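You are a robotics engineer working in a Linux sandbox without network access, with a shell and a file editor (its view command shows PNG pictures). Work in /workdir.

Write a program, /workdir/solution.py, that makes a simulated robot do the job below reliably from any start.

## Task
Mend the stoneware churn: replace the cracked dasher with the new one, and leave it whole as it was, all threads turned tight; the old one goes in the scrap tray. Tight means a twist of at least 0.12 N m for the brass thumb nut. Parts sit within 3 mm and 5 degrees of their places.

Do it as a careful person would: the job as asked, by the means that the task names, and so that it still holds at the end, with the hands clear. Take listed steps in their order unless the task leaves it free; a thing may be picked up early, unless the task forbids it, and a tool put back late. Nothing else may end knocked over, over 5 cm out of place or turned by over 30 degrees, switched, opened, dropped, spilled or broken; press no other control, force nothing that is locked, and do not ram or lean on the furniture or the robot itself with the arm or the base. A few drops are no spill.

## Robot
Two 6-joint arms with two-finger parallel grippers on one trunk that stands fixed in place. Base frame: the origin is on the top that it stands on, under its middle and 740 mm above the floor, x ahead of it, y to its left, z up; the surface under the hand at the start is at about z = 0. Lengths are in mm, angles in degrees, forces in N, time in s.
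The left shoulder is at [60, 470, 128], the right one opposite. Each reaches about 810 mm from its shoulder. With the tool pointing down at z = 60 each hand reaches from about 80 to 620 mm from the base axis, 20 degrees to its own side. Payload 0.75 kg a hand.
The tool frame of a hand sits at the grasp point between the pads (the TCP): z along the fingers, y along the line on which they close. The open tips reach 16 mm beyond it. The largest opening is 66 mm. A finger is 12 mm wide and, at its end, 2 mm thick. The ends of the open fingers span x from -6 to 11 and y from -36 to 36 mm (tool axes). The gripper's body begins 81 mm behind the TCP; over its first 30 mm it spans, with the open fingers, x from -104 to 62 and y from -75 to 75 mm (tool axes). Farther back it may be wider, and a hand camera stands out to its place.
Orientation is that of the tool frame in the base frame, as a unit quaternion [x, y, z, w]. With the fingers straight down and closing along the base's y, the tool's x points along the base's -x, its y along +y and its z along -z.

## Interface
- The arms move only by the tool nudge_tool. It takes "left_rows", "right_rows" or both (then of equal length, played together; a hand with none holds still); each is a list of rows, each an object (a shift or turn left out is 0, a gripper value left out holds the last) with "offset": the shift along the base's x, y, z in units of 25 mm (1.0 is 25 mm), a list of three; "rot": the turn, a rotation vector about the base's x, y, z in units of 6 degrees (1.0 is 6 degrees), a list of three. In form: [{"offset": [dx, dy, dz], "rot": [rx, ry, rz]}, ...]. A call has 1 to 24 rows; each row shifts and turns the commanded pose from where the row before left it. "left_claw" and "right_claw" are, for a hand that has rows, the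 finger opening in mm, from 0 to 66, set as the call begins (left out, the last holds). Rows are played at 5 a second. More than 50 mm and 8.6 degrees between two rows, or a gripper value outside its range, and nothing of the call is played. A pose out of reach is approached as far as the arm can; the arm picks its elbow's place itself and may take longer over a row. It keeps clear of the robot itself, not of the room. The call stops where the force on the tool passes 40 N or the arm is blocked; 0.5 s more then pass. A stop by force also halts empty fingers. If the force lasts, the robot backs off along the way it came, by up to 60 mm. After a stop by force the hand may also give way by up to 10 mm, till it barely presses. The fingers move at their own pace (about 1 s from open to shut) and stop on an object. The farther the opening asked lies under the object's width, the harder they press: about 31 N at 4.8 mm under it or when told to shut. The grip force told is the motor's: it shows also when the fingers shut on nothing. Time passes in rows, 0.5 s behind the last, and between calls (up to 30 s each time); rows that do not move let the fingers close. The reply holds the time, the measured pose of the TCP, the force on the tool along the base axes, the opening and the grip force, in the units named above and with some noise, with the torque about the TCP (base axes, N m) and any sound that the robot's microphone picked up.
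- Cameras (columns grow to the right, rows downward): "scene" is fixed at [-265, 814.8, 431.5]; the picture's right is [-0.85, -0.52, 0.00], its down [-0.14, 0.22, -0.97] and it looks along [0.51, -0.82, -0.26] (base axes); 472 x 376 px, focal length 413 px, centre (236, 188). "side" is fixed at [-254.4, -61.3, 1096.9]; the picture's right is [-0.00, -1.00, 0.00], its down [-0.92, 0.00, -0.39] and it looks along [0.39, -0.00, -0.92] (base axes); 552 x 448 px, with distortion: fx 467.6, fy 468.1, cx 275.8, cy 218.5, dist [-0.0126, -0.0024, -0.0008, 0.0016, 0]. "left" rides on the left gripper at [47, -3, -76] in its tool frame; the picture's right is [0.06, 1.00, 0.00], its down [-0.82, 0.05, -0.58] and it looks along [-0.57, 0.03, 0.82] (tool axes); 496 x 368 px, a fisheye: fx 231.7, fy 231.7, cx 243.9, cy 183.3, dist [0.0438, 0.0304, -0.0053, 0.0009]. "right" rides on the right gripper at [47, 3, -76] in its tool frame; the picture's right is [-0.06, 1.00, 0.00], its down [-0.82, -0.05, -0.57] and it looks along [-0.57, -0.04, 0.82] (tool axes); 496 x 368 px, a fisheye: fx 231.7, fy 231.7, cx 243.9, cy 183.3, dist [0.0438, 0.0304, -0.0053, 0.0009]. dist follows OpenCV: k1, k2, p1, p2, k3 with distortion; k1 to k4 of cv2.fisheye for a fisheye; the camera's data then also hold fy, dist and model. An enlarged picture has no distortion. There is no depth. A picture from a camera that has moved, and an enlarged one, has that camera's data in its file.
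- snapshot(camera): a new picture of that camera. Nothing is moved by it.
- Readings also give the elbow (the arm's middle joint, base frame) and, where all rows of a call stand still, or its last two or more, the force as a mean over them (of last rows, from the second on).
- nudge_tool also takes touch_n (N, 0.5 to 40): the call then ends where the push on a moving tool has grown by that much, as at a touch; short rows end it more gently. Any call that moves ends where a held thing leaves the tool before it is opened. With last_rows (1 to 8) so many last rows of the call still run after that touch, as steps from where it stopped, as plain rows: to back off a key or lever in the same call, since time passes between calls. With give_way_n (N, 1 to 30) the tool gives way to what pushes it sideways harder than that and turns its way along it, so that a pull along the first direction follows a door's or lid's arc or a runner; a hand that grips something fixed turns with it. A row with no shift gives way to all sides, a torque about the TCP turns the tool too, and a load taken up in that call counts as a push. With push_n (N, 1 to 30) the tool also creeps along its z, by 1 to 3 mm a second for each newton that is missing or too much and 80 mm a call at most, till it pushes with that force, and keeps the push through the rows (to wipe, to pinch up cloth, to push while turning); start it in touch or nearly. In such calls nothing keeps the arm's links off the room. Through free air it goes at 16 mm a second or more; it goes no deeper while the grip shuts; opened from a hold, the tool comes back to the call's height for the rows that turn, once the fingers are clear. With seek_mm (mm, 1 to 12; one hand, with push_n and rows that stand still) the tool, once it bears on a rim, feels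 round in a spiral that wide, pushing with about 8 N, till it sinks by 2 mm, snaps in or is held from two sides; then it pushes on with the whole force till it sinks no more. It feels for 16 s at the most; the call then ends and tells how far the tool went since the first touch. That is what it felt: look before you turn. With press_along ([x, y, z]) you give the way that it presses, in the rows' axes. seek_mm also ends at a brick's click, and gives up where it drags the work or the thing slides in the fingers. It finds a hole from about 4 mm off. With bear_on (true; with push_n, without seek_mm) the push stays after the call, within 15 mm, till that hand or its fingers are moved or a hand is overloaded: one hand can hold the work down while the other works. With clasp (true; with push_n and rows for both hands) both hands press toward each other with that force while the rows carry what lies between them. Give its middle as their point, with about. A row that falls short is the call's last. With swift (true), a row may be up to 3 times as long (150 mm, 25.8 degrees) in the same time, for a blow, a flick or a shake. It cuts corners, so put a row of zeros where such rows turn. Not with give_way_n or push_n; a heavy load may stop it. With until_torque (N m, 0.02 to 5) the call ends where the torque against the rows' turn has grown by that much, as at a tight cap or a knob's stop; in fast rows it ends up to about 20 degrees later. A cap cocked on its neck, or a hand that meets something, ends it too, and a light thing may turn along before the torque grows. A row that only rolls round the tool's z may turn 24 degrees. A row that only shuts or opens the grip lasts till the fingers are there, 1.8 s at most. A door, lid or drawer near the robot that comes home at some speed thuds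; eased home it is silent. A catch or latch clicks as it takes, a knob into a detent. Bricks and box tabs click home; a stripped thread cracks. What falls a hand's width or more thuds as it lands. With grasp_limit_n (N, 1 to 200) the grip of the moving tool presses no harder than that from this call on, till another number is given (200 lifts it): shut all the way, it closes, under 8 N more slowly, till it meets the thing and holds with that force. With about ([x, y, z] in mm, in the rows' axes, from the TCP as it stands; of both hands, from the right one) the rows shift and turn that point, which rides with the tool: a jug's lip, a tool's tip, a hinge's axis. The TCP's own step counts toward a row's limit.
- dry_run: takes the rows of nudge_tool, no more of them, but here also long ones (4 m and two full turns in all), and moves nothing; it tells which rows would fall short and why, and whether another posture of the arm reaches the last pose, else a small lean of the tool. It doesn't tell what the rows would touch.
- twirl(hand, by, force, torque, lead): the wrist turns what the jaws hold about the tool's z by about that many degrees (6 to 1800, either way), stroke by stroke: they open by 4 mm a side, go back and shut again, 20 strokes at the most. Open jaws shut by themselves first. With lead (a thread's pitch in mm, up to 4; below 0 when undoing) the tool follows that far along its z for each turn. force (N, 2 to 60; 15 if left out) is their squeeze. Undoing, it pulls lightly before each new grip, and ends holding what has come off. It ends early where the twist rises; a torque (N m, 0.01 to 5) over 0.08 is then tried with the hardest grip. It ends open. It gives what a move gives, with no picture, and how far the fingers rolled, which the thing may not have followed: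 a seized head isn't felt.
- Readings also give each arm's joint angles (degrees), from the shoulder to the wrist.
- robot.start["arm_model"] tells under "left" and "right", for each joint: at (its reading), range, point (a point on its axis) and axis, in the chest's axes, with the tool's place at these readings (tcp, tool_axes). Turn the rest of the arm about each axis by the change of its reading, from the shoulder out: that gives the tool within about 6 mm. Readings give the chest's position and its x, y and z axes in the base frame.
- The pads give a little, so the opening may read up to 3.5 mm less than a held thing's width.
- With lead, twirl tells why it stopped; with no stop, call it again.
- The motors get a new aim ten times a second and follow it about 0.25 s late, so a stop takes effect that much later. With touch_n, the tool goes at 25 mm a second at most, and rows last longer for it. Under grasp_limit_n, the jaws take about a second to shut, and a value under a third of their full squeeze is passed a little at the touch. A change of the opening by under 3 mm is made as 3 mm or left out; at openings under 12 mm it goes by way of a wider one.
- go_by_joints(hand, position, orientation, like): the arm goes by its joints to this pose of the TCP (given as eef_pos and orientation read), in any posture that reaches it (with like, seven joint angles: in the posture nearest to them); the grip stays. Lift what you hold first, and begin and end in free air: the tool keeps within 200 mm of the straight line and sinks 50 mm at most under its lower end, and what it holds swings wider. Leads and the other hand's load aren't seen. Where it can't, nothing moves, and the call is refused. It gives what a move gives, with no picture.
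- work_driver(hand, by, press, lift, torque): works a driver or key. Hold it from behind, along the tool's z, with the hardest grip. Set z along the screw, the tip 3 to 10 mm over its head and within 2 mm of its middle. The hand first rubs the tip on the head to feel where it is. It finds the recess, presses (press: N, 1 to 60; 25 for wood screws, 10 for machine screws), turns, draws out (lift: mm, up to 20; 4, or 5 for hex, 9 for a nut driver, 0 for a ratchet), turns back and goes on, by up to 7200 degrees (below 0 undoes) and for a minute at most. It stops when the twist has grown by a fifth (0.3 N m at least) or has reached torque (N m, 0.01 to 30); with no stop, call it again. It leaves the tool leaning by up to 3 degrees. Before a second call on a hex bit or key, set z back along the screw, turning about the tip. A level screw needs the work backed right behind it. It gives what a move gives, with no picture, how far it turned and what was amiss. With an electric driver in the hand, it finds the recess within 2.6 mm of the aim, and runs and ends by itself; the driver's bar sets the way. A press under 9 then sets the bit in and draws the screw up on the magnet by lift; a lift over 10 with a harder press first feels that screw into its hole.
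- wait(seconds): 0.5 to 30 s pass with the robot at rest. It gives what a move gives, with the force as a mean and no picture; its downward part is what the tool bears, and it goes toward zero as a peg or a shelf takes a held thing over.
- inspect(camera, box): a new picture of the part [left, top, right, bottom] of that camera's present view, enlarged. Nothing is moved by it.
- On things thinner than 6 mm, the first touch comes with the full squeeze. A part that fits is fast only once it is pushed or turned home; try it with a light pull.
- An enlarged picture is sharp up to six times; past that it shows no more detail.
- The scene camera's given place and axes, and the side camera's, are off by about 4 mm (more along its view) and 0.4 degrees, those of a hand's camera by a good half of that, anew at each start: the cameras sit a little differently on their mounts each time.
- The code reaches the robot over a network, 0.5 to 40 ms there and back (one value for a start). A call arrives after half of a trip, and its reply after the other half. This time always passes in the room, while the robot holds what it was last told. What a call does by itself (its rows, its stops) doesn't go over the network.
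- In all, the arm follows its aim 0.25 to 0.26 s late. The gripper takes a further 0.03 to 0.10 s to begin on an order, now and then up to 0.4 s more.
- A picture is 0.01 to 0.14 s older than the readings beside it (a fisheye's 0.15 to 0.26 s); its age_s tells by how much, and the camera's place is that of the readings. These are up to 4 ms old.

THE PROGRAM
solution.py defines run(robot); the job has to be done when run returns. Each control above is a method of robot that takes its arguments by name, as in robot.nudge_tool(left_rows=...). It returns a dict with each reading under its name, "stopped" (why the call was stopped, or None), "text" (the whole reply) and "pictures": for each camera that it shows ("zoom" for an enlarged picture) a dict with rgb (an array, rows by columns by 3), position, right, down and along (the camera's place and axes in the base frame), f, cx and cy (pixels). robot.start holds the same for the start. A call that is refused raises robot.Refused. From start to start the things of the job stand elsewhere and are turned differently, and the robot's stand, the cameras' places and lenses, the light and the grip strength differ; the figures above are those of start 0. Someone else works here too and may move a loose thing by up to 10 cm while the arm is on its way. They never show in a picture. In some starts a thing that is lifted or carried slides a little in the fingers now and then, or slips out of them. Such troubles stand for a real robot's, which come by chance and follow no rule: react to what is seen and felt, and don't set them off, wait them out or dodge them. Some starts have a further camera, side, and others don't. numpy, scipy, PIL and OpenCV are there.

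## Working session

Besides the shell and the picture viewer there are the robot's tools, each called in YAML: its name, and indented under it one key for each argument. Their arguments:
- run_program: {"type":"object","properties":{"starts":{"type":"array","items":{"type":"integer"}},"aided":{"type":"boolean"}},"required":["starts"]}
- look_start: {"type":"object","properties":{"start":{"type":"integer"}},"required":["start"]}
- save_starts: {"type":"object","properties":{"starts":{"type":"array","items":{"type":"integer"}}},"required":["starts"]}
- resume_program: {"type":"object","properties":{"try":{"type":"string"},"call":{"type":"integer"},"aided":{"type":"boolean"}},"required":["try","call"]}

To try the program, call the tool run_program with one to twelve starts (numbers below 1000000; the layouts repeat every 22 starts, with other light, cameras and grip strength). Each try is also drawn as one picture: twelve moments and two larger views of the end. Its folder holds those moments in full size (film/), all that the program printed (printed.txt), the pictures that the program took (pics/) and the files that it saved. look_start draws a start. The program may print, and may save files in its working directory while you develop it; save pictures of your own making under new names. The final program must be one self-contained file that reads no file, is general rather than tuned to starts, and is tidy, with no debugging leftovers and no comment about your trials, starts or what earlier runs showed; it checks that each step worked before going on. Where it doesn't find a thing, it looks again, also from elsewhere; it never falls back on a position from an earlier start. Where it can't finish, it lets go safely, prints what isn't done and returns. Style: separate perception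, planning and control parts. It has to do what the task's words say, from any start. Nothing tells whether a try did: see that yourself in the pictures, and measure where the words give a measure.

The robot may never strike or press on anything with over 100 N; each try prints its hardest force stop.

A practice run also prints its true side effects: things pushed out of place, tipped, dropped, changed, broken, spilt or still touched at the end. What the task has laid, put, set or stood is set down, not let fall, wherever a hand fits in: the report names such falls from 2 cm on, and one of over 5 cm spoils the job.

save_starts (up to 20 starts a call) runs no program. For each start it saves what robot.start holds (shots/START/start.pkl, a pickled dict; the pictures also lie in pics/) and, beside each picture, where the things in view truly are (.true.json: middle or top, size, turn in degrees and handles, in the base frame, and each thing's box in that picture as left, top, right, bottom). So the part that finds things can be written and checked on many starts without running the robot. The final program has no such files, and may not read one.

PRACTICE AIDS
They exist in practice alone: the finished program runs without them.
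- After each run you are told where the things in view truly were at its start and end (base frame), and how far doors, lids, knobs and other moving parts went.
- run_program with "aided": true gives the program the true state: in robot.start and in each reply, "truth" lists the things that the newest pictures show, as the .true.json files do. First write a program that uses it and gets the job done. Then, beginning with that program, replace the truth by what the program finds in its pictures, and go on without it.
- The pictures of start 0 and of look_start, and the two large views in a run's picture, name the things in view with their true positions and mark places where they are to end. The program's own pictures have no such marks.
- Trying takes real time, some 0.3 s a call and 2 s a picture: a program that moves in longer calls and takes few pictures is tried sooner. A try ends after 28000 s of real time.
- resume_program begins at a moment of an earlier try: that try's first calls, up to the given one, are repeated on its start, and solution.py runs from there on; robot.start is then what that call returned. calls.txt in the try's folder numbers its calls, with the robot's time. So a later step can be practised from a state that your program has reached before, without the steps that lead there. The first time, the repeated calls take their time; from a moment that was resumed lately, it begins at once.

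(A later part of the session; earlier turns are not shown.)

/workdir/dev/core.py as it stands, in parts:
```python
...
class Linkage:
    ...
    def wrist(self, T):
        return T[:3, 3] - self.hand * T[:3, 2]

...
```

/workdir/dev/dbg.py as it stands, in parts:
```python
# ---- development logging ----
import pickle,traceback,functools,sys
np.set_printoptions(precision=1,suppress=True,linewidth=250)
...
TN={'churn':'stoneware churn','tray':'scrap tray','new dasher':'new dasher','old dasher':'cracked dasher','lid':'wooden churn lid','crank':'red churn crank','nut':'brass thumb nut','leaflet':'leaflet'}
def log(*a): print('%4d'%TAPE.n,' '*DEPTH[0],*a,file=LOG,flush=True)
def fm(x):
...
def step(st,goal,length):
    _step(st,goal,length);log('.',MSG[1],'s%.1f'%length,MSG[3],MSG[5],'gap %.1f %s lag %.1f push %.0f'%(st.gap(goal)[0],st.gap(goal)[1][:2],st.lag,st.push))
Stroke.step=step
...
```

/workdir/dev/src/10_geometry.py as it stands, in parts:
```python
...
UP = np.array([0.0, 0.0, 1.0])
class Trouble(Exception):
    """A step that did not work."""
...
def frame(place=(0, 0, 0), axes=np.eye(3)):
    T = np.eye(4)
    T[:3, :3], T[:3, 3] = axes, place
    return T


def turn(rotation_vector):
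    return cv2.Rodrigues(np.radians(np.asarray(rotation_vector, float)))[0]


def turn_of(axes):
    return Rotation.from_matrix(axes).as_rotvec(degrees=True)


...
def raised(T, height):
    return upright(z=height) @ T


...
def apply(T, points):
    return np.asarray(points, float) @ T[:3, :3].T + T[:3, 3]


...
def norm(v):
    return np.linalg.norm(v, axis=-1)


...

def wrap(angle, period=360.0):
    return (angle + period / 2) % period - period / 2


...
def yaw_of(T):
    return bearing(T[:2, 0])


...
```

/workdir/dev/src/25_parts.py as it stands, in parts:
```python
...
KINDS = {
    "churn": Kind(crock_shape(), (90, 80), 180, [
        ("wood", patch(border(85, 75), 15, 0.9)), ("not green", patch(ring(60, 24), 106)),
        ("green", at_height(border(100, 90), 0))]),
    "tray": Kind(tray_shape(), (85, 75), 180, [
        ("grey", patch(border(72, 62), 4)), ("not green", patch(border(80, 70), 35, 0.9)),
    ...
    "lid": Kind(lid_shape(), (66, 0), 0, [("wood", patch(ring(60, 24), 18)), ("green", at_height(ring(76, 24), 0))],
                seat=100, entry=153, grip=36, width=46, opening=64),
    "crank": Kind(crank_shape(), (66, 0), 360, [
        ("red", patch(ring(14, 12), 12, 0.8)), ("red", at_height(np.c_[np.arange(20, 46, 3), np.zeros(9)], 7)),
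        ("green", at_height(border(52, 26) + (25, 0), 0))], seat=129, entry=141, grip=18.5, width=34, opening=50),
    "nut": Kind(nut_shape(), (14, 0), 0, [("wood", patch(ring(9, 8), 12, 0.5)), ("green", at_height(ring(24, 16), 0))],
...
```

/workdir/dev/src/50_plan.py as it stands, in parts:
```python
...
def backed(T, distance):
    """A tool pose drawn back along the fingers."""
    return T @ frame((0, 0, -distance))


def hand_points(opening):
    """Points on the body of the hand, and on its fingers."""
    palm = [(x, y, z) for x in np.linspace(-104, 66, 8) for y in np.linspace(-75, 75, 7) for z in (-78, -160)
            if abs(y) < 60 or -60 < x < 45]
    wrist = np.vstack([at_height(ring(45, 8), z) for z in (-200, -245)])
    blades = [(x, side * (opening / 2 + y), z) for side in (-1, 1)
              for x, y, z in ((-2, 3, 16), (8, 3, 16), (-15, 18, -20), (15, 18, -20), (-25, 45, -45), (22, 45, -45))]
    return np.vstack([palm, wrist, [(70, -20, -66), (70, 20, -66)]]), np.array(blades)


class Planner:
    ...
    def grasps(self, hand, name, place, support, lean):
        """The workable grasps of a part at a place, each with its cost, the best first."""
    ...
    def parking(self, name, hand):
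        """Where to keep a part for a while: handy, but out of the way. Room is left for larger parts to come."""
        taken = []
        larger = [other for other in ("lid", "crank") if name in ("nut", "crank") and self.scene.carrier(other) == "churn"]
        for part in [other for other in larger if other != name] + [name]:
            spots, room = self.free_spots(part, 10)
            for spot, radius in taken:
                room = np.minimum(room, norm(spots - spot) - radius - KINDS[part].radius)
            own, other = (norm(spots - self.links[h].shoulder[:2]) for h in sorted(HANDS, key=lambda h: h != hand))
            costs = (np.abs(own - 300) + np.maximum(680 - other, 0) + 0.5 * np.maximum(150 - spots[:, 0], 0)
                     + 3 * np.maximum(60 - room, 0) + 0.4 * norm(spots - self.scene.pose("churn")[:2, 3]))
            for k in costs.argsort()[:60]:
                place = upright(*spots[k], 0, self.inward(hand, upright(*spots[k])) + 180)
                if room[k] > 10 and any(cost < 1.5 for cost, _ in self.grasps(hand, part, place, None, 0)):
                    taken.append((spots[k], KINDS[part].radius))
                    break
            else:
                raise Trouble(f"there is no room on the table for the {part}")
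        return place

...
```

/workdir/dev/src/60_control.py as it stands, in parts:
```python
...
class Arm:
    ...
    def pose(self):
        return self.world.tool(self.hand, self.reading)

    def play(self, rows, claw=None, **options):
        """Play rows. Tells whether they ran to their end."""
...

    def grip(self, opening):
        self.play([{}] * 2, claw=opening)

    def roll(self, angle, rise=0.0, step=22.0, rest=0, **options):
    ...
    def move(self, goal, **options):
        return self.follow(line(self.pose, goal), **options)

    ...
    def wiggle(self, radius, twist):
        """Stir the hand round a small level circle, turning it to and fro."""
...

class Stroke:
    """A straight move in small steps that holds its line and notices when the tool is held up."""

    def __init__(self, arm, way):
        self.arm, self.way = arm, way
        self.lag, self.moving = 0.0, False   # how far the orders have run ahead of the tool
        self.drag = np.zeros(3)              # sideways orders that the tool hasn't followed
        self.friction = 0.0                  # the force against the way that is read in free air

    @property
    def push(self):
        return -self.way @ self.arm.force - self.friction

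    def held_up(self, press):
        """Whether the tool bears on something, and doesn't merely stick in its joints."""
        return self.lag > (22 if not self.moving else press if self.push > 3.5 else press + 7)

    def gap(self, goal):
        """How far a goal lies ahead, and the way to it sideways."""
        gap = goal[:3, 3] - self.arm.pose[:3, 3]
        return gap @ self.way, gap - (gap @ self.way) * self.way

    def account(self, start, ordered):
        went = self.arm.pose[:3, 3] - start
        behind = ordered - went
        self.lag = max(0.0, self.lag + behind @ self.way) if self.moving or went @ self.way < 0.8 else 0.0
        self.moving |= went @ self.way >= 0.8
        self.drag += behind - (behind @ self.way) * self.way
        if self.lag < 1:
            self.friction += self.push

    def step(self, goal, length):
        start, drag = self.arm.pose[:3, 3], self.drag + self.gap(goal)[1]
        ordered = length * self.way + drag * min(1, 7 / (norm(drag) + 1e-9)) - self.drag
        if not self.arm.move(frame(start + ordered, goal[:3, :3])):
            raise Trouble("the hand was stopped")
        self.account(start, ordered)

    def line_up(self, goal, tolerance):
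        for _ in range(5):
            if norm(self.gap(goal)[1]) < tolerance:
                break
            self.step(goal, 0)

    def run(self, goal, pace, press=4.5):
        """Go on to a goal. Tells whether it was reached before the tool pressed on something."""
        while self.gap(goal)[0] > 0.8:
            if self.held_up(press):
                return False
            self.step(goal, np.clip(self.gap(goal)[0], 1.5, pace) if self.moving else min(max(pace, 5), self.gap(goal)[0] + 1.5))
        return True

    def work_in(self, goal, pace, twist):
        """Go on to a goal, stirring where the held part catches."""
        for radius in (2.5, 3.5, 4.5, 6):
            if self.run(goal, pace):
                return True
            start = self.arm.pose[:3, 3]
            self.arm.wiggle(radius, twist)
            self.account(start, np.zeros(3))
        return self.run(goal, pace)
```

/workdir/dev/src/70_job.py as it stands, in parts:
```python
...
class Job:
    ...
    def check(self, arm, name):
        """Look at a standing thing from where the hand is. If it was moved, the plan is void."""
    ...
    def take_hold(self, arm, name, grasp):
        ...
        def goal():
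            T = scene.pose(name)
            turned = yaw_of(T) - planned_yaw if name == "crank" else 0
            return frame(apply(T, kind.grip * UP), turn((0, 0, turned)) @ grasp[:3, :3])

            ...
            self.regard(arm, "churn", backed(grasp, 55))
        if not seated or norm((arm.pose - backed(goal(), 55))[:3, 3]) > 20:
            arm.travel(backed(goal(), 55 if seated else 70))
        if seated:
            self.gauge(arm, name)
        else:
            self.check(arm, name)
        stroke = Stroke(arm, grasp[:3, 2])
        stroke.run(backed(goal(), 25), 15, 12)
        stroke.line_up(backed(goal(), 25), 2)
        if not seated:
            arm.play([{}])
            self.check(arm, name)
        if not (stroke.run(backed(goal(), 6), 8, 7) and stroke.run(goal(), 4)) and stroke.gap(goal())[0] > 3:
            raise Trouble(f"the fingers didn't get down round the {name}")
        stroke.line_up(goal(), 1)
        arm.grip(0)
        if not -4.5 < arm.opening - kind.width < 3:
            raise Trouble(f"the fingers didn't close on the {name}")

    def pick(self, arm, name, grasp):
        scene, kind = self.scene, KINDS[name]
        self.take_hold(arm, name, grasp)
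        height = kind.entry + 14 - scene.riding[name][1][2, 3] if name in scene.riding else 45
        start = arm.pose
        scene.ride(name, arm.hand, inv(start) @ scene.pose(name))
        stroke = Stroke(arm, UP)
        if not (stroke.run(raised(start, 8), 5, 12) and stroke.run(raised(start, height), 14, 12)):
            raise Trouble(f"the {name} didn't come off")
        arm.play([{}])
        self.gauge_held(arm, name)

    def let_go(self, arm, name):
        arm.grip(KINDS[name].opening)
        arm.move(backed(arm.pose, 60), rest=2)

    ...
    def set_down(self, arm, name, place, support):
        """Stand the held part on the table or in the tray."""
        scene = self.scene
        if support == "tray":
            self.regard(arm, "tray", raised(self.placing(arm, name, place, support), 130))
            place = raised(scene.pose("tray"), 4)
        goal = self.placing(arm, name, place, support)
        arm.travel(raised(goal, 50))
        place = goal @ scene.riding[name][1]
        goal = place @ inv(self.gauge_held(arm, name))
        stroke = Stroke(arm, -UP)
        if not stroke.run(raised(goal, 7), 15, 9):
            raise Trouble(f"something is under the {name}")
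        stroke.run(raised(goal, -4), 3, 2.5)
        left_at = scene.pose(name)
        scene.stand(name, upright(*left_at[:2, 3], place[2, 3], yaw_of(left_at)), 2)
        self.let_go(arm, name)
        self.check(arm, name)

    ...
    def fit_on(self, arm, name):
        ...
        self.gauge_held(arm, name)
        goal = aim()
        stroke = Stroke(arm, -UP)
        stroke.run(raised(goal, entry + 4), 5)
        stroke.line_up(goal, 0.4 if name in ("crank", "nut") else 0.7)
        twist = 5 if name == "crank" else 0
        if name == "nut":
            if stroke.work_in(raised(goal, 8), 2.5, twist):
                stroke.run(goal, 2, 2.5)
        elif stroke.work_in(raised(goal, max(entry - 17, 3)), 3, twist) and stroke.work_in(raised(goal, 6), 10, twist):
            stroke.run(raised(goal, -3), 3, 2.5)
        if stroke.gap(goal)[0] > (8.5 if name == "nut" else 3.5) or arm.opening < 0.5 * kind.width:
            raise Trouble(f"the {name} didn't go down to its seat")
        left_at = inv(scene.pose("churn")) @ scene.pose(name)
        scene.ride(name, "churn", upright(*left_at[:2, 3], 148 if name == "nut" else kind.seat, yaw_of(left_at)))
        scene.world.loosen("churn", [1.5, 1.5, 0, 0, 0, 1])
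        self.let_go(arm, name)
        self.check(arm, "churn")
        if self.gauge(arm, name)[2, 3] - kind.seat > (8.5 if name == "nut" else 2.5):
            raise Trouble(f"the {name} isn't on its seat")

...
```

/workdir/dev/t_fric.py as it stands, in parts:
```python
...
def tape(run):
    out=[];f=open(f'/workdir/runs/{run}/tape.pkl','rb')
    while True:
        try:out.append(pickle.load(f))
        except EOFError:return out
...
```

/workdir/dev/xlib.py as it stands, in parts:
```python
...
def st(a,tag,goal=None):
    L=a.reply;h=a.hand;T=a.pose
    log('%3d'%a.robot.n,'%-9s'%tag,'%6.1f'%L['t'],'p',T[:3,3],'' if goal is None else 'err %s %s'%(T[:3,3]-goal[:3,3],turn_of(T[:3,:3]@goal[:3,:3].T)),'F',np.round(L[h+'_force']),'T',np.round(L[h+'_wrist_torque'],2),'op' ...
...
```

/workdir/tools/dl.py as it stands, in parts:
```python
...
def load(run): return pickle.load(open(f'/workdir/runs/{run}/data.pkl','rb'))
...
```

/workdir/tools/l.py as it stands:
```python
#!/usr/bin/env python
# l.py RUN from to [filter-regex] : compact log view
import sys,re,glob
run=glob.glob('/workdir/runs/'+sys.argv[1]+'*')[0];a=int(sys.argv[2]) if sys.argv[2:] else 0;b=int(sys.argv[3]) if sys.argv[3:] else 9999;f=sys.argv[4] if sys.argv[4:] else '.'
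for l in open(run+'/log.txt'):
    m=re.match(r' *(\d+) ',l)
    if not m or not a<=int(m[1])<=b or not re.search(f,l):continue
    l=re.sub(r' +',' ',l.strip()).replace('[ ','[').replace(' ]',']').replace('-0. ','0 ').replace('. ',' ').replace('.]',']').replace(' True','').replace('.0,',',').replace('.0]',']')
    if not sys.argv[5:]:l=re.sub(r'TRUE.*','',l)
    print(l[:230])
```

```bash
cd /workdir/dev; python - <<'E'
p='src/60_control.py';s=open(p).read()
a=s.index("class Stroke:")
s=s[:a]+'''class Stroke:
    """A straight move in small steps that holds a point of the tool on its line and notices when it is held up."""

    def __init__(self, arm, way, point=(0, 0, 0)):
        self.arm, self.way, self.point = arm, way, point
        self.lag = 0.0            # how far the orders have run ahead of the tool
        self.drag = np.zeros(3)   # sideways orders that the tool hasn't followed
        self.friction = 9.0 if way[2] > 0 else 5.5   # the most force against the way that is read in free air

    @property
    def place(self):
        return apply(self.arm.pose, self.point)

    @property
    def push(self):
        return -self.way @ self.arm.force - self.friction

    def sideways(self, vector):
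        return vector - (vector @ self.way) * self.way

    def gap(self, goal):
        return (apply(goal, self.point) - self.place) @ self.way

    def miss(self, goal):
        return self.sideways(apply(goal, self.point) - self.place)

    def account(self, start, ordered):
        went = self.place - start
        self.drag += self.sideways(ordered - went)
        self.lag = max(0.0, self.lag + (ordered - went) @ self.way)
        if went @ self.way > max(2.0, 0.9 * ordered @ self.way):
            self.lag, self.friction = 0.0, self.friction + np.clip(self.push, 0, 1)

    def step(self, goal, length):
        """Small corrections are left to the wrist, since the large joints stick."""
        start, drag = self.place, self.drag + self.miss(goal)
        shift = limited(drag, 7) - self.drag
        lever = start - self.arm.link.wrist(self.arm.pose)
        axes = turn(np.degrees(np.cross(lever, shift) / (lever @ lever))) @ self.arm.pose[:3, :3]
        lean = limited(self.sideways(turn_of(axes @ goal[:3, :3].T)), 0.7)
        target = frame(start + shift + length * self.way, turn(lean) @ goal[:3, :3]) @ frame(-np.array(self.point))
        if not self.arm.move(target):
            raise Trouble("the hand was stopped")
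        self.account(start, shift + length * self.way)

    def line_up(self, goal, tolerance):
        for _ in range(5):
            if norm(self.miss(goal)) < tolerance:
                break
            self.step(goal, 0)

    def run(self, goal, pace, press=4.5, tolerance=1.5):
        """Go on to a goal, slowing down near it. Tells whether it was reached before the tool pressed on something."""
        while self.gap(goal) > tolerance:
            if self.push > press and self.lag > 1 or self.lag > 30:
                return False
            self.step(goal, min(max(0.6 * self.gap(goal), min(self.gap(goal), 6), 2.5), pace))
        return True

    def work_in(self, goal, pace, twist):
        """Go on to a goal, stirring where the held part catches."""
        for radius in (2.5, 3.5, 4.5, 6):
            if self.run(goal, pace):
                return True
            start = self.place
            self.arm.wiggle(radius, twist)
            self.account(start, np.zeros(3))
        return self.run(goal, pace)
'''
s=s.replace('''    def grip(self, opening):
        self.play([{}] * 2, claw=opening)
''','''    def grip(self, opening, rise=0.0):
        self.play([{"offset": [0, 0, rise / 25]}, {}], claw=opening)
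''')
open(p,'w').write(s)

p='src/10_geometry.py';s=open(p).read()
s=s.replace('''def wrap(''','''def limited(v, length):
    return v * min(1, length / (norm(v) + 1e-12))


def wrap(''')
open(p,'w').write(s)

p='src/25_parts.py';s=open(p).read()
s=s.replace("grip=36,","grip=36.5,").replace("grip=18.5","grip=20")
open(p,'w').write(s)

p='src/50_plan.py';s=open(p).read()
s=s.replace('''    blades = [(x, side * (opening / 2 + y), z) for side in (-1, 1)
              for x, y, z in ((-2, 3, 16), (8, 3, 16), (-15, 18, -20), (15, 18, -20), (-25, 45, -45), (22, 45, -45))]
''','''    depths = np.arange(-44, 17, 5)
    blades = [(x * np.interp(z, (-45, 16), (24, 6)), side * (opening / 2 + np.interp(z, (-45, -20, 16), (45, 18, 3))), z)
              for x, side, z in product((-1, 1), (-1, 1), depths)]
''')
s=s.replace("any(cost < 1.5 for cost, _ in self.grasps(hand, part, place, None, 0))","any(cost < 1.2 for cost, _ in self.grasps(hand, part, place, None, 0))")
s=s.replace("3 * np.maximum(60 - room, 0) + 0.4","4 * np.maximum(65 - room, 0) + 0.4")
open(p,'w').write(s)

p='src/70_job.py';s=open(p).read()
s=s.replace('''        stroke.run(backed(goal(), 25), 15, 12)
        stroke.line_up(backed(goal(), 25), 2)
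        if not seated:
            arm.play([{}])
            self.check(arm, name)
        if not (stroke.run(backed(goal(), 6), 8, 7) and stroke.run(goal(), 4)) and stroke.gap(goal())[0] > 3:
            raise Trouble(f"the fingers didn't get down round the {name}")
        stroke.line_up(goal(), 1)
''','''        if not seated:
            stroke.run(goal(), 25, tolerance=32)
            arm.play([{}])
            self.check(arm, name)
        if not stroke.run(goal(), 25) and stroke.gap(goal()) > 3:
            raise Trouble(f"the fingers didn't get down round the {name}")
        stroke.line_up(goal(), 1.6)
''')
s=s.replace('''        if not (stroke.run(raised(start, 8), 5, 12) and stroke.run(raised(start, height), 14, 12)):
''','''        if not (stroke.run(raised(start, height), 7, 10, height - 5) and stroke.run(raised(start, height + 20), 22, 10, 20)):
''')
s=s.replace('''    def let_go(self, arm, name):
        arm.grip(KINDS[name].opening)
''','''    def let_go(self, arm, name, ease=0.0):
        arm.grip(KINDS[name].opening, ease)
''')
s=s.replace('''        if not stroke.run(raised(goal, 7), 15, 9):
            raise Trouble(f"something is under the {name}")
        stroke.run(raised(goal, -4), 3, 2.5)
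''','''        if not stroke.run(goal, 25, tolerance=9):
            raise Trouble(f"something is under the {name}")
        stroke.run(raised(goal, -5), 3.5, 3)
''')
s=s.replace('''yaw_of(left_at)), 2)
        self.let_go(arm, name)''','''yaw_of(left_at)), 2)
        self.let_go(arm, name, 4)''')
s=s.replace('''        stroke = Stroke(arm, -UP)
        stroke.run(raised(goal, entry + 4), 5)''','''        stroke = Stroke(arm, -UP, scene.riding[name][1][:3, 3])
        stroke.run(raised(goal, entry + 4), 5)''')
s=s.replace("stroke.run(goal, 2, 2.5)","stroke.run(goal, 2.5, 3)").replace("stroke.work_in(raised(goal, 6), 10, twist):\n            stroke.run(raised(goal, -3), 3, 2.5)","stroke.work_in(raised(goal, 6), 16, twist):\n            stroke.run(raised(goal, -4), 3.5, 3)")
s=s.replace("stroke.gap(goal)[0]","stroke.gap(goal)").replace('''[1.5, 1.5, 0, 0, 0, 1])
        self.let_go(arm, name)''','''[1.5, 1.5, 0, 0, 0, 1])
        self.let_go(arm, name, 4)''')
open(p,'w').write(s)

p='dbg.py';s=open(p).read()
s=s.replace("st.gap(goal)[0],st.gap(goal)[1][:2]","st.gap(goal),st.miss(goal)[:2]")
s=s.replace("import pickle,traceback,functools,sys","import pickle,traceback,functools,sys,time\nWALL=open('wall.txt','w')").replace("def log(*a): print(","def log(*a): print(TAPE.n,'%.1f %.1f'%(time.time()%1e5,time.process_time()),a[0],file=WALL,flush=True);print(")
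open(p,'w').write(s)
E
python build.py dbg.py tape.py
```

```text
(no output)
```

run_program:
  starts: [4,0]
  aided: true

```text
start 4: the program ran to its end; ended at 213 s after 140 calls; force stops 0; side effects: none; picture: runs/017_start4/film.png
truly, at the start (base frame, mm): stoneware churn middle [189.0, -11.0, 77.0], turned -119.0 degrees; new dasher middle [13.0, -255.0, 56.0], turned -14.0 degrees; wooden churn lid middle [189.0, -11.0, 114.0], turned -119.0 degrees; red churn crank middle [176.0, -34.0, 149.0], turned -119.0 degrees; brass thumb nut middle [189.0, -11.0, 148.0], turned -119.0 degrees; crock scrap top [295.0, -293.0, 4.0], turned -59.0 degrees; scrap tray middle [295.0, -293.0, 18.0], turned -59.0 degrees
truly, at the end (base frame, mm): stoneware churn middle [196.0, -17.0, 77.0], turned -85.0 degrees; new dasher middle [13.0, -255.0, 56.0], turned -14.0 degrees; wooden churn lid middle [196.0, -17.0, 114.0], turned -85.0 degrees; red churn crank middle [199.0, -44.0, 149.0], turned -85.0 degrees; brass thumb nut middle [522.0, -153.0, 14.0], turned -2.0 degrees; cracked dasher middle [196.0, -17.0, 86.0], turned -85.0 degrees; crock scrap top [295.0, -293.0, 4.0], turned -59.0 degrees; leaflet middle [460.0, 79.0, 133.0], turned -97.0 degrees; scrap tray middle [295.0, -293.0, 18.0], turned -59.0 degrees
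<run_path>.Trouble: the churn wasn't where it had been

start 0: the program ran to its end; ended at 269 s after 206 calls; force stops 0; side effects: none; picture: runs/017_start0/film.png
truly, at the start (base frame, mm): stoneware churn middle [148.0, 242.0, 77.0], turned -92.0 degrees; new dasher middle [197.0, -1.0, 56.0], turned -63.0 degrees; wooden churn lid middle [148.0, 242.0, 114.0], turned -92.0 degrees; red churn crank middle [147.0, 216.0, 149.0], turned -92.0 degrees; brass thumb nut middle [148.0, 242.0, 148.0], turned -92.0 degrees; crock scrap top [103.0, -232.0, 4.0], turned -74.0 degrees; leaflet middle [441.0, 28.0, 133.0], turned -100.0 degrees; scrap tray middle [103.0, -232.0, 18.0], turned -74.0 degrees
truly, at the end (base frame, mm): stoneware churn middle [148.0, 242.0, 77.0], turned -92.0 degrees; new dasher middle [197.0, -1.0, 56.0], turned -63.0 degrees; wooden churn lid middle [339.0, 388.0, 14.0], turned -32.0 degrees; red churn crank middle [363.0, 603.0, 21.0], turned 21.0 degrees; brass thumb nut middle [301.0, 252.0, 6.0], turned -144.0 degrees; cracked dasher middle [148.0, 243.0, 86.0], turned -90.0 degrees; crock scrap top [103.0, -232.0, 4.0], turned -74.0 degrees; leaflet middle [441.0, 28.0, 133.0], turned -100.0 degrees; scrap tray middle [103.0, -232.0, 18.0], turned -74.0 degrees
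<run_path>.Trouble: the churn wasn't where it had been
```

```bash
cd /workdir; tools/l.py 017_start4 100 140 '.' 1| grep -v '> \(regard\|take_hold\|let_go\|pick\|regrip\)\|< regard' | cut -c1-170 | sed 's/TRUE(\([0-9]*\))/T/' ; tools/l.py 017_start0 198 210 '.' 1 | cut -c1-170; awk '$4=="."||$4=="#"{if($1!=p){print $1,$2-t,$3-c,$4;t=$2;c=$3;p=$1}}' runs/017_start0/wall.txt | sed -n '20,60p' | awk '{printf "%s:%s%.1f/%.1f ",$1,$4,$2,$3}'
```

```text
100 # observe churn m 0.74 s 0.71 <[189.9 -10.9 0]|-119 t0.1> d [0 0.5 0 0 0 0] T [188, -19] z[0, 153] yaw -87.0 tilt 0
100 # measure nut m 0.79 s 1.00 <[190.1 -11.1 144.5]|-119 t0.2> d [0 0.1 0.5 0 -0.1 -0] off <[0.2 0.3 144.5]|-0 t0.2> T [188, -19] z[145, 157] yaw -1.0 tilt 0
101  r regrip_nut <[189.4 -12.3 167.5]|104 t0.1> F [-2 -10 -5] Tz 0.00 op 40.2
102  r regrip_nut <[189.4 -12.3 167.6]|104 t0.1> F [-1 -6 0] Tz 0.04 op 40.2
103  r regrip_nut <[189.4 -11.4 168.5]|104 t0.1> F [-4 -10 -3] Tz 0.02 op 40.2
103 < regrip_nut 2.51
104  r grip <[190.1 -10.8 168.2]|104 t0.2> F [-1 -12 0] Tz 0.01 op 25.2
105  r roll <[190.2 -10.9 168.8]|44 t0.8> F [-4 -16 -5] Tz -0.04 op 25.2
106  r grip <[191.1 -10.2 170.1]|44 t0.7> F [-1 -8 -2] Tz -0.05 op 40.2
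107  r roll <[190.9 -9 168.8]|104 t0.6> F [-2 -6 -1] Tz 0.03 op 40.2
108 # observe churn m 0.74 s 0.74 <[189.8 -11 0]|-119 t0.1> d [0.1 0 0 0 0 0] T [188, -19] z[0, 153] yaw -87.0 tilt 0
108 # measure nut m 0.79 s 1.00 <[190 -11.1 145.1]|-119 t0.3> d [0 -0.1 0.5 0 -0.1 -0] off <[0.1 0.3 145]|-0 t0.2> T [188, -19] z[146, 158] yaw -61.0 tilt 0
109  r regrip_nut <[190.8 -9.3 168.3]|104 t0.6> F [1 -2 1] Tz 0.02 op 40.2
110  r regrip_nut <[189.2 -11.2 166.6]|104 t0.2> F [1 2 4] Tz 0.02 op 40.2
110 < regrip_nut 3.03
111  r grip <[190 -11.6 165.9]|104 t0.2> F [-1 -7 0] Tz 0.01 op 25.2
112  r roll <[189.9 -11.2 166.6]|43 t0.6> F [-2 -8 -6] Tz -0.01 op 25.2
113  r grip <[189.6 -12.8 166.9]|44 t0.7> F [-1 -6 -2] Tz -0.05 op 40.2
114  r roll <[188.4 -12.4 165.6]|105 t0.6> F [0 1 2] Tz 0.05 op 40.2
115 # observe churn m 0.68 s 0.72 <[189.7 -11 0]|-119 t0.1> d [0.1 -0.1 0 0 0 -0] T [188, -19] z[0, 153] yaw -87.0 tilt 0
115 # measure nut m 0.75 s 1.00 <[189.9 -11.3 145.8]|-119 t0.3> d [0.1 0.1 0.7 0 -0.1 -0] off <[0.2 0.4 145.8]|-0 t0.3> T [188, -19] z[147, 159] yaw -121.0 tilt 0
116  r regrip_nut <[189 -11.2 167.3]|104 t0.4> F [-2 -6 -1] Tz -0.04 op 40.2
116 < regrip_nut 3.77
117  r grip <[190 -11.1 167.5]|104 t0.2> F [-1 -5 1] Tz 0.00 op 25.2
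118  r roll <[189.9 -11.2 168.3]|43 t0.5> F [-3 -12 -7] Tz -0.03 op 25.2
119  r grip <[190.3 -11.2 168.4]|44 t0.5> F [-2 -7 -2] Tz -0.02 op 40.2
120  r roll <[190.2 -11.8 166.4]|104 t0.5> F [0 -2 -1] Tz 0.01 op 40.2
121 # observe churn m 0.73 s 0.71 <[189.5 -11.2 0]|-119 t0.1> d [0.2 -0.1 0 0 0 0] T [188, -19] z[0, 153] yaw -87.0 tilt 0
121 # measure nut m 0.71 s 1.00 <[189.7 -11.4 146.3]|-119 t0.4> d [0 0 0.5 0 -0.1 -0] off <[0.2 0.4 146.3]|-0 t0.4> T [188, -19] z[148, 160] yaw 179.0 tilt 0
122  r regrip_nut <[190.6 -11.2 166.2]|104 t0.3> F [2 5 3] Tz 0.00 op 40.2
123  r regrip_nut <[190.5 -9.9 165.7]|104 t0.1> F [2 6 2] Tz 0.04 op 40.2
124  r regrip_nut <[190 -11.1 165.9]|104 t0.2> F [-1 -1 -3] Tz -0.03 op 40.2
124 < regrip_nut 4.28
125  r grip <[189.9 -11 166]|104 t0.3> F [1 1 0] Tz 0.03 op 25.2
126  r roll <[189.1 -11.8 171.2]|43 t0.6> F [-2 -9 -5] Tz 0.01 op 25.2
127  r grip <[188.9 -11.5 172]|44 t0.5> F [-2 -9 -4] Tz 0.01 op 40.2
128  r roll <[188.5 -12 169.7]|105 t0.2> F [-2 -7 -4] Tz 0.00 op 40.2
129 # observe churn m 0.71 s 0.75 <[189.7 -11.2 0]|-119 t0.1> d [-0.1 0.2 0 0 0 -0] T [188, -19] z[0, 153] yaw -87.0 tilt 0
129 # measure nut m 0.75 s 1.00 <[190.1 -11.5 146.8]|-119 t0.5> d [-0.1 0.1 0.5 0 -0.1 -0] off <[0.1 0.5 146.8]|-0 t0.4> T [188, -19] z[148, 160] yaw 119.0 tilt 0
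130  r regrip_nut <[188.5 -11.2 170]|104 t0.2> F [-1 0 0] Tz 0.00 op 40.2
131  r regrip_nut <[189.9 -10.2 169.9]|104 t0.4> F [1 6 3] Tz -0.04 op 40.2
132  r regrip_nut <[190.3 -10.6 169.5]|104 t0.5> F [0 2 2] Tz -0.04 op 40.2
132 < regrip_nut 4.78
133  r grip <[189.7 -10.8 168.5]|104 t0.3> F [2 8 5] Tz -0.03 op 25.2
134  r roll <[178.5 -9.4 167.5]|-138 t1.1> F [0 0 0] Tz 0.03 op 0.0 stopped in row 6 (right hand): the held thing left the tool; the commanded pose is now the measured on
135  r grip <[176.6 -8.7 167.5]|-138 t1.2> F [1 8 3] Tz -0.02 op 40.0
136  r roll <[172.5 -5.6 174.8]|107 t0.4> F [-4 -3 -2] Tz 0.20 op 40.2
137 # observe churn False m 0.17 s 0.75 <[189.7 -11.2 0]|-119 t0.1> d [0 0 0 0 0 0] T [196, -20] z[0, 159] yaw -85.0 tilt 2
137 # observe churn False m 0.55 s 0.74 <[195.1 -9.3 0]|-87 t0.0> d [0 0 0 0 0 0] T [196, -20] z[0, 159] yaw -85.0 tilt 2
137 # find churn False m 0.55 s 0.74 <[195.1 -9.3 0]|-87 t0.0> d [-4.3 3.7 0 0 0 32.3] T [196, -20] z[0, 159] yaw -85.0 tilt 2
137 > search churn (<[189.7 -11.2 0]|-119 t0.1>) right
138  r travel <[184 -48.4 278.7]|-121 t0.6> F [0 2 -5] Tz -0.02 op 40.0
139  r travel <[176.1 -56.3 311.3]|-106 t2.2> F [0 2 -4] Tz -0.05 op 40.0
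140 # observe churn m 0.83 s 0.98 <[196.9 -11.5 -0.1]|-86 t0.0> d [-0.2 0.2 0 0 0 0] T [196, -17] z[0, 153] yaw -85.0 tilt 0
140 # find churn m 0.83 s 0.98 <[196.9 -11.5 -0.1]|-86 t0.0> d [2.3 1.7 -0.1 0 0 1.2] T [196, -17] z[0, 153] yaw -85.0 tilt 0
140 < search (sight)
140 ! regrip_nut Trouble("the churn wasn't where it had been")
140 ! undo_nut Trouble("the churn wasn't where it had been")
140 Traceback (most recent call last):
198  l grip <[340.2 391.7 35.1]|170 t0.4> F [1 3 3] Tz 0.05 op 63.7
199  l let_go <[334.2 391.6 85.3]|170 t2.1> F [-1 0 -7] Tz -0.04 op 64.2
200 # observe lid m 0.99 s 0.90 <[340.2 386.1 0.1]|-31 t0.0> d [1.6 -3.4 0.1 0 0 0] TRUE(199) [339, 388] z[0, 28] yaw -32.0 tilt 0
200 > bring old dasher tray
200 > plan old dasher tray
200 < plan (left,<[146.3 238.6 115.9]|111 t0.0>,(<[100 70 0]|0 t0.0>,relay))
200 > pick left old dasher <[146.3 238.6 115.9]|111 t0.0>
200 > take_hold left old dasher <[146.3 238.6 115.9]|111 t0.0>
201  l grip <[335.7 392.8 85.9]|170 t1.9> F [2 0 -7] Tz 0.01 op 42.4
201 > regard left churn <[146.3 238.6 170.9]|111 t0.0>
202  l travel <[153.8 234.4 217]|111 t0.9> F [3 -8 3] Tz 0.01 op 42.4
203  l travel <[144.7 240.8 173.3]|110 t0.3> F [2 -5 4] Tz -0.03 op 42.4
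204 # observe churn False m 0.62 s 0.87 <[146.5 238.8 -0.1]|-90 t0.1> d [0 0 0 0 0 0] TRUE(203) [148, 242] z[0, 153] yaw -92.0 tilt 0
204 # find churn False m 0.32 s 0.41 <[146.5 238.8 -0.1]|-90 t0.1> d [0 0 0 0 0 0] TRUE(203) [148, 242] z[0, 153] yaw -92.0 tilt 0
204 > search churn (<[146.5 238.8 -0.1]|-90 t0.1>) left
205  l travel <[137.3 262.6 305.7]|110 t0.8> F [0 2 -6] Tz -0.02 op 42.4
206 # observe churn m 0.79 s 0.99 <[146.3 239 -0.1]|-90 t0.1> d [-0.1 -0.1 0 0 0 0.1] TRUE(205) [148, 242] z[0, 153] yaw -92.0 tilt 0
206 # find churn m 0.79 s 0.99 <[146.3 239 -0.1]|-90 t0.1> d [-0.2 -0.2 0 0 0 0.1] TRUE(205) [148, 242] z[0, 153] yaw -92.0 tilt 0
206 < search (sight)
206 ! regard Trouble("the churn wasn't where it had been")
206 ! take_hold Trouble("the churn wasn't where it had been")
206 ! pick Trouble("the churn wasn't where it had been")
206 ! bring Trouble("the churn wasn't where it had been")
206 Traceback (most recent call last):
28:.3.2/0.0 29:#2.6/1.3 30:.4.2/0.0 31:.3.6/0.0 32:.9.5/0.0 33:.3.8/0.1 34:#2.8/0.9 35:.7.8/2.0 36:.2.0/0.0 37:#2.2/0.5 38:.9.5/0.7 39:.2.6/0.0 40:.5.0/0.1 41:.3.6/0.0 42:#2.0/0.5 43:.4.6/0.0 44:.2.3/0.0 45:#1.7/0.1 46:.4.7/0.1 47:.2.0/0.0 48:#1.3/0.1 49:.7.0/0.2 50:.3.6/0.0 51:#1.7/0.0 52:.1.8/0.1 53:.3.2/0.2 54:.3.1/0.0 55:#1.5/0.1 56:#1.4/0.0 57:.2.3/0.0 58:.1.8/0.0 59:.1.1/0.1 60:.1.7/0.0 61:.3.9/0.0 62:.9.0/0.0 63:.3.7/0.0 64:.6.0/0.0 65:#1.7/0.1 66:.0.8/0.0 67:.0.6/0.0 68:.2.7/0.0 
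```

```bash
cd /workdir; tools/l.py 017_start4 52 93 '.' 1| grep -v '> \(regard\|take_hold\|let_go\|pick\|regrip\)\|< reg' | cut -c1-170 | sed 's/TRUE(\([0-9]*\))/T/; s/ d \[[^]]*\]//; s/off <[^>]*>//' | head -42
```

```text
52 # find new dasher False m 0.32 s 0.89 T [13, -255] z[0, 111] yaw -14.0 tilt 0
53  l travel <[316.8 498.2 328.7]|-173 t0.2> F [-6 -1 -7] Tz 0.01 op 66.0
54  l travel <[331.9 446.2 330.1]|175 t0.2> F [-7 1 -9] Tz 0.02 op 66.0
55  r travel <[-33.8 -257.7 311.3]|-66 t5.0> F [-4 9 4] Tz 0.04 op 66.0
56  r travel <[-76 -297.1 310.4]|-53 t4.8> F [-4 7 4] Tz 0.02 op 66.0
57 # observe new dasher m 0.89 s 1.00 <[8.4 -256.9 0]|76 t0.0> T [13, -255] z[0, 111] yaw -14.0 tilt 0
57 # find new dasher m 0.89 s 1.00 <[8.4 -256.9 0]|76 t0.0> T [13, -255] z[0, 111] yaw -14.0 tilt 0
57 < search (sight,sight,sight,sight)
57 > get_to_know_churn
58  r travel <[179.2 -36.6 269.2]|-105 t0.8> F [0 0 5] Tz -0.03 op 50.0
59  r travel <[184.9 -15.1 211.1]|-105 t0.2> F [1 1 5] Tz 0.02 op 50.0
60 # observe churn m 0.83 s 0.90 <[183.7 -12.2 -0]|-119 t0.0> T [189, -11] z[0, 153] yaw -119.0 tilt 0
60 # measure crank m 0.83 s 0.71 <[183.6 -12.3 129]|-119 t2.7>  T [176, -34] z[126, 172] yaw -119.0 tilt 3
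60 # measure lid m 0.92 s 0.67 <[183.6 -12.3 100.2]|-119 t0.1>  T [189, -11] z[100, 128] yaw -119.0 tilt 0
60 # measure nut m 0.87 s 1.00 <[183.6 -12 142.3]|-119 t0.1>  T [189, -11] z[142, 154] yaw -119.0 tilt 0
61  r travel <[184.1 -12.6 204.6]|-48 t0.6> F [-2 -8 -2] Tz -0.02 op 50.0
62  r travel <[183.7 -10.8 202.6]|-35 t0.2> F [2 5 4] Tz -0.03 op 50.0
63 # observe churn m 0.86 s 0.92 <[183.8 -12.1 -0]|-119 t0.0> T [189, -11] z[0, 153] yaw -119.0 tilt 0
63 # measure crank m 0.84 s 0.80 <[183.6 -12.2 129.5]|-119 t2.8>  T [176, -34] z[126, 172] yaw -119.0 tilt 
63 # measure lid m 0.85 s 0.65 <[183.7 -12.3 100.1]|-119 t0.1>  T [189, -11] z[100, 128] yaw -119.0 tilt 0
63 # measure nut m 0.84 s 1.00 <[183.8 -12 142.3]|-119 t0.0>  T [189, -11] z[142, 154] yaw -119.0 tilt 0
64  r travel <[183.4 -13.1 205.1]|-161 t1.3> F [-2 -6 -1] Tz 0.01 op 50.0
65  r travel <[182.8 -11.6 204]|-175 t0.6> F [1 4 4] Tz 0.00 op 50.0
66 # observe churn m 0.89 s 0.91 <[183.8 -12.2 -0]|-119 t0.0> T [189, -11] z[0, 153] yaw -119.0 tilt 0
66 # measure crank m 0.87 s 0.77 <[183.9 -12.3 129.2]|-119 t2.8>  T [176, -34] z[126, 172] yaw -119.0 tilt 3
66 # measure lid m 0.92 s 0.64 <[183.7 -12.2 100]|-119 t0.2>  T [189, -11] z[100, 128] yaw -119.0 tilt 0
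66 # measure nut m 0.90 s 1.00 <[183.7 -12.2 142.3]|-119 t0.1>  T [189, -11] z[142, 154] yaw -119.0 tilt 0
66 > undo_nut
67  r grip <[182.7 -10.9 201.1]|-175 t0.6> F [2 7 5] Tz -0.01 op 40.0
68  r travel <[184.2 -12.9 220.2]|118 t0.8> F [-3 -13 -6] Tz 0.03 op 40.0
69  r travel <[183.6 -11.3 218.4]|105 t0.5> F [-1 -5 -2] Tz 0.04 op 40.0
70 # observe churn m 0.88 s 0.83 <[183.6 -12.1 -0]|-119 t0.0> T [189, -11] z[0, 153] yaw -119.0 tilt 0
71 # measure nut m 0.70 s 1.00 <[183.7 -11.9 142.6]|-119 t0.2>  T [189, -11] z[142, 154] yaw -119.0 tilt 0
72  r s25.0 <[183.8 -10.2 192.9]|105 t0.8> [2 6 4] gap 28.8 [-0.2 -1.6] lag 0.0 push -2
73  r s17.3 <[183.3 -12.6 169.9]|105 t1.4> [3 11 3] gap 5.8 [0.4 0.8] lag 0.0 push -2
74  r s5.8 <[183.3 -11.5 159.3]|105 t0.9> [3 12 3] gap -4.8 [0.4 -0.3] lag 0.0 push -3
75  r grip <[183.8 -11.5 159]|105 t0.8> F [1 4 0] Tz -0.01 op 25.2
76  r roll <[182.8 -14.7 160.1]|44 t1.2> F [-3 -8 -11] Tz -0.05 op 25.2
77  r grip <[182.9 -14.6 160.5]|44 t1.1> F [0 -2 -4] Tz -0.02 op 40.2
78  r roll <[184.3 -14.3 162.1]|105 t0.8> F [0 -2 -4] Tz 0.00 op 40.2
79 # observe churn m 0.81 s 0.70 <[188.3 -8.6 0]|-120 t0.1> T [188, -14] z[0, 153] yaw -116.0 tilt 0
79 # measure nut m 0.92 s 1.00 <[188.4 -8.3 142.8]|-120 t0.2>  T [188, -14] z[143, 155] yaw 180.0 tilt 0
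```

```bash
cd /workdir; tools/l.py 017_start4 80 99 '.' 1| grep -v '> \(regard\|take_hold\|let_go\|pick\|regrip\)\|< reg' | cut -c1-170 | sed 's/TRUE(\([0-9]*\))/T/; s/ d \[[^]]*\]//; s/off <[^>]*>//' ; tools/l.py 017_start4 30 52 '#|>' 1 | cut -c1-200; python - <<'E'
import pickle
f=open('/workdir/runs/017_start4/tape.pkl','rb');i=0
while True:
    try:n,kw,r=pickle.load(f)
    except EOFError:break
    if 74<=i<=137 and n=='nudge_tool':
        t={x['name']:x for x in r['truth']}
        if i in(76,83,90,97,134):print(i,r['text'][-300:].replace('\n',' | '))
    i+=1
E
```

```text
80  r regrip_nut <[189.1 -6.1 161]|104 t0.6> F [4 14 2] Tz 0.01 op 40.2
81  r regrip_nut <[188.1 -8.4 162.5]|104 t0.2> F [4 16 2] Tz 0.03 op 40.2
82  r grip <[188.2 -8.2 162.8]|104 t0.1> F [4 15 0] Tz -0.01 op 25.2
83  r roll <[187 -11.4 164.3]|44 t0.5> F [-1 -9 -9] Tz 0.01 op 25.2
84  r grip <[186.8 -9.4 167.1]|44 t0.6> F [-2 -3 -5] Tz -0.02 op 40.2
85  r roll <[186.9 -9.4 167.2]|105 t0.4> F [2 6 0] Tz 0.01 op 40.2
86 # observe churn m 0.71 s 0.74 <[188.9 -9.2 0]|-119 t0.1> T [187, -17] z[0, 153] yaw -86.0 tilt 0
86 # measure nut m 0.79 s 1.00 <[188.8 -9.2 143.6]|-119 t0.3>  T [187, -17] z[144, 156] yaw 120.0 tilt 0
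87  r regrip_nut <[189 -8.3 167.5]|104 t0.4> F [0 0 -3] Tz 0.00 op 40.2
88  r regrip_nut <[188.8 -8.9 167.4]|104 t0.3> F [-1 1 -2] Tz -0.01 op 40.2
89  r grip <[188.7 -8.7 167.4]|104 t0.3> F [2 6 -1] Tz -0.01 op 25.2
90  r roll <[190.7 -10.7 168.8]|43 t0.5> F [-1 -11 -7] Tz -0.01 op 25.2
91  r grip <[189.4 -10.9 169.3]|44 t0.4> F [-1 -7 -4] Tz -0.02 op 40.2
92  r roll <[188.5 -11 168.6]|105 t0.2> F [-2 -6 -4] Tz 0.02 op 40.2
93 # observe churn m 0.71 s 0.75 <[189.5 -10.6 0]|-119 t0.1> T [188, -19] z[0, 153] yaw -87.0 tilt 0
93 # measure nut m 0.78 s 1.00 <[189.6 -10.8 144]|-119 t0.2>  T [188, -19] z[145, 157] yaw 59.0 tilt 0
94  r regrip_nut <[188.4 -9.6 168.2]|104 t0.4> F [2 8 3] Tz 0.01 op 40.2
95  r regrip_nut <[189.3 -11.2 166.2]|104 t0.2> F [2 7 4] Tz 0.01 op 40.2
96  r grip <[190.3 -11.4 166.3]|104 t0.3> F [2 9 6] Tz -0.04 op 25.2
97  r roll <[189.7 -11.6 166.6]|43 t0.5> F [-1 -1 -1] Tz 0.00 op 25.2
98  r grip <[190.1 -12.2 167]|44 t0.4> F [-3 -7 -4] Tz -0.01 op 40.2
99  r roll <[191 -11.9 166.3]|104 t0.4> F [0 -1 0] Tz 0.06 op 40.2
30  l travel <[160.5 53.1 310.3]|103 t4.5> F [-2 13 -9] Tz -0.01 op 66.0
31 # observe churn m 0.84 s 1.00 <[183 -13.3 -0]|-118 t0.0> d [0.1 0.9 0 0 0 -0.1] TRUE(30) [189, -11] z[0, 153] yaw -119.0 tilt 0
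31 # find churn m 0.84 s 1.00 <[183 -13.3 -0]|-118 t0.0> d [-2.7 6.3 0 0 0 -1.2] TRUE(30) [189, -11] z[0, 153] yaw -119.0 tilt 0
31 # colour leaflet <[470 80 0]|80 t0.0> TRUE(30) [460, 79] z[0, 265] yaw -97.0 tilt 0
31 # colour tray <[290 -295 0]|120 t0.0> TRUE(30) [295, -293] z[0, 35] yaw -59.0 tilt 0
31 > search tray (<[290 -295 0]|120 t0.0>,<[290 -305 0]|30 t0.0>,<[295 -310 0]|150 t0.0>)
32  l travel <[342.9 403 326.6]|167 t0.5> F [9 -2 6] Tz 0.04 op 66.0
33  l travel <[326.7 448.4 329.3]|175 t0.3> F [9 -1 7] Tz 0.05 op 66.0
34  r travel <[292.8 -354.2 317.4]|-154 t0.4> F [8 4 7] Tz 0.04 op 66.0
35  r travel <[268.4 -314 310.2]|-143 t0.1> F [7 5 7] Tz -0.05 op 66.0
36 # colour tray <[290 -290 0]|120 t0.0> TRUE(35) [295, -293] z[0, 35] yaw -59.0 tilt 0
36 > search new dasher (<[10 -265 0]|70 t0.0>,<[40 630 0]|0 t0.0>,<[70 625 0]|20 t0.0>,<[50 600 0]|30 t0.0>)
37  r travel <[51.2 -238 310.5]|-88 t3.5> F [1 8 4] Tz 0.00 op 66.0
38  r travel <[6.8 -258 311.6]|-76 t5.0> F [-1 8 5] Tz -0.01 op 66.0
39 # find new dasher False m 0.65 s 1.00 TRUE(38) [13, -255] z[0, 111] yaw -14.0 tilt 0
40  r travel <[308.2 -391.7 326.5]|-162 t0.4> F [-6 -1 -6] Tz 0.03 op 66.0
41  r travel <[329.9 -450.6 331.1]|-175 t0.4> F [-8 1 -9] Tz 0.03 op 66.0
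42  l travel <[79.8 701.6 312.7]|-96 t8.3> F [1 8 4] Tz 0.08 op 66.0
43  l travel <[30.2 688.7 309.4]|-83 t10.2> F [0 7 4] Tz 0.05 op 66.0
44 # find new dasher False m 0.26 s 1.00 TRUE(43) [13, -255] z[0, 111] yaw -14.0 tilt 0
45  l travel <[74.2 688.4 309.3]|-94 t10.1> F [0 8 6] Tz -0.04 op 66.0
46 # find new dasher False m 0.36 s 1.00 TRUE(45) [13, -255] z[0, 111] yaw -14.0 tilt 0
47  l travel <[43 687.5 308.7]|-86 t10.2> F [0 5 2] Tz 0.03 op 66.0
48 # find new dasher False m 0.30 s 1.00 TRUE(47) [13, -255] z[0, 111] yaw -14.0 tilt 0
49  l travel <[60.2 689.7 310.8]|-90 t8.8> F [-2 3 0] Tz -0.02 op 66.0
50 # find new dasher False m 0.33 s 1.00 TRUE(49) [13, -255] z[0, 111] yaw -14.0 tilt 0
51  l travel <[152.7 671.9 310.2]|-114 t2.7> F [3 6 7] Tz 0.01 op 66.0
52 # find new dasher False m 0.32 s 0.89 TRUE(51) [13, -255] z[0, 111] yaw -14.0 tilt 0
76 ng: 25.2 | right_grip_force: 28.2 | right_joint angles: [75.3, 23.7, 0.0, 70.0, 0.0, 84.5, -150.9] | right_elbow: [104.0, -301.0, 379.1] | right joints allow a turn about the tool's z of: [320.0, -20.0] | chest position: [-0.0, 0.2, 127.9] | chest axes: [[1.0, 0.0, -0.0001], [0.0, 1.0, 0.0], [0.0001, 0.0, 1.0]]
83 g: 25.2 | right_grip_force: 28.0 | right_joint angles: [75.5, 22.0, 0.0, 71.7, -0.2, 83.5, -151.2] | right_elbow: [102.2, -307.9, 384.1] | right joints allow a turn about the tool's z of: [320.0, -20.0] | chest position: [-0.0, 0.2, 127.9] | chest axes: [[1.0, 0.0, -0.0001], [0.0, 1.0, 0.0], [0.0001, 0.0, 1.0]]
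90 g: 25.2 | right_grip_force: 28.2 | right_joint angles: [75.2, 21.4, 0.0, 71.8, -0.1, 83.5, -150.7] | right_elbow: [102.1, -311.1, 386.0] | right joints allow a turn about the tool's z of: [320.0, -20.0] | chest position: [-0.0, 0.2, 127.9] | chest axes: [[1.0, 0.0, -0.0001], [0.0, 1.0, 0.0], [0.0001, 0.0, 1.0]]
97 t_opening: 25.2 | right_grip_force: 27.6 | right_joint angles: [75.1, 21.4, 0.0, 72.2, 0.0, 83.3, -150.4] | right_elbow: [101.9, -311.1, 385.9] | right joints allow a turn about the tool's z of: [320.0, -20.0] | chest position: [-0.0, 0.2, 127.9] | chest axes: [[1.0, 0.0, 0.0], [0.0, 1.0, 0.0], [0.0, 0.0, 1.0]]
134 ght_elbow: [99.0, -310.9, 386.2] | right joints allow a turn about the tool's z of: [140.0, -200.0] | chest position: [-0.0, 0.2, 127.9] | chest axes: [[1.0, 0.0, 0.0], [0.0, 1.0, 0.0], [0.0, 0.0, 1.0]] | stopped in row 6 (right hand): the held thing left the tool; the commanded pose is now the measured one
```

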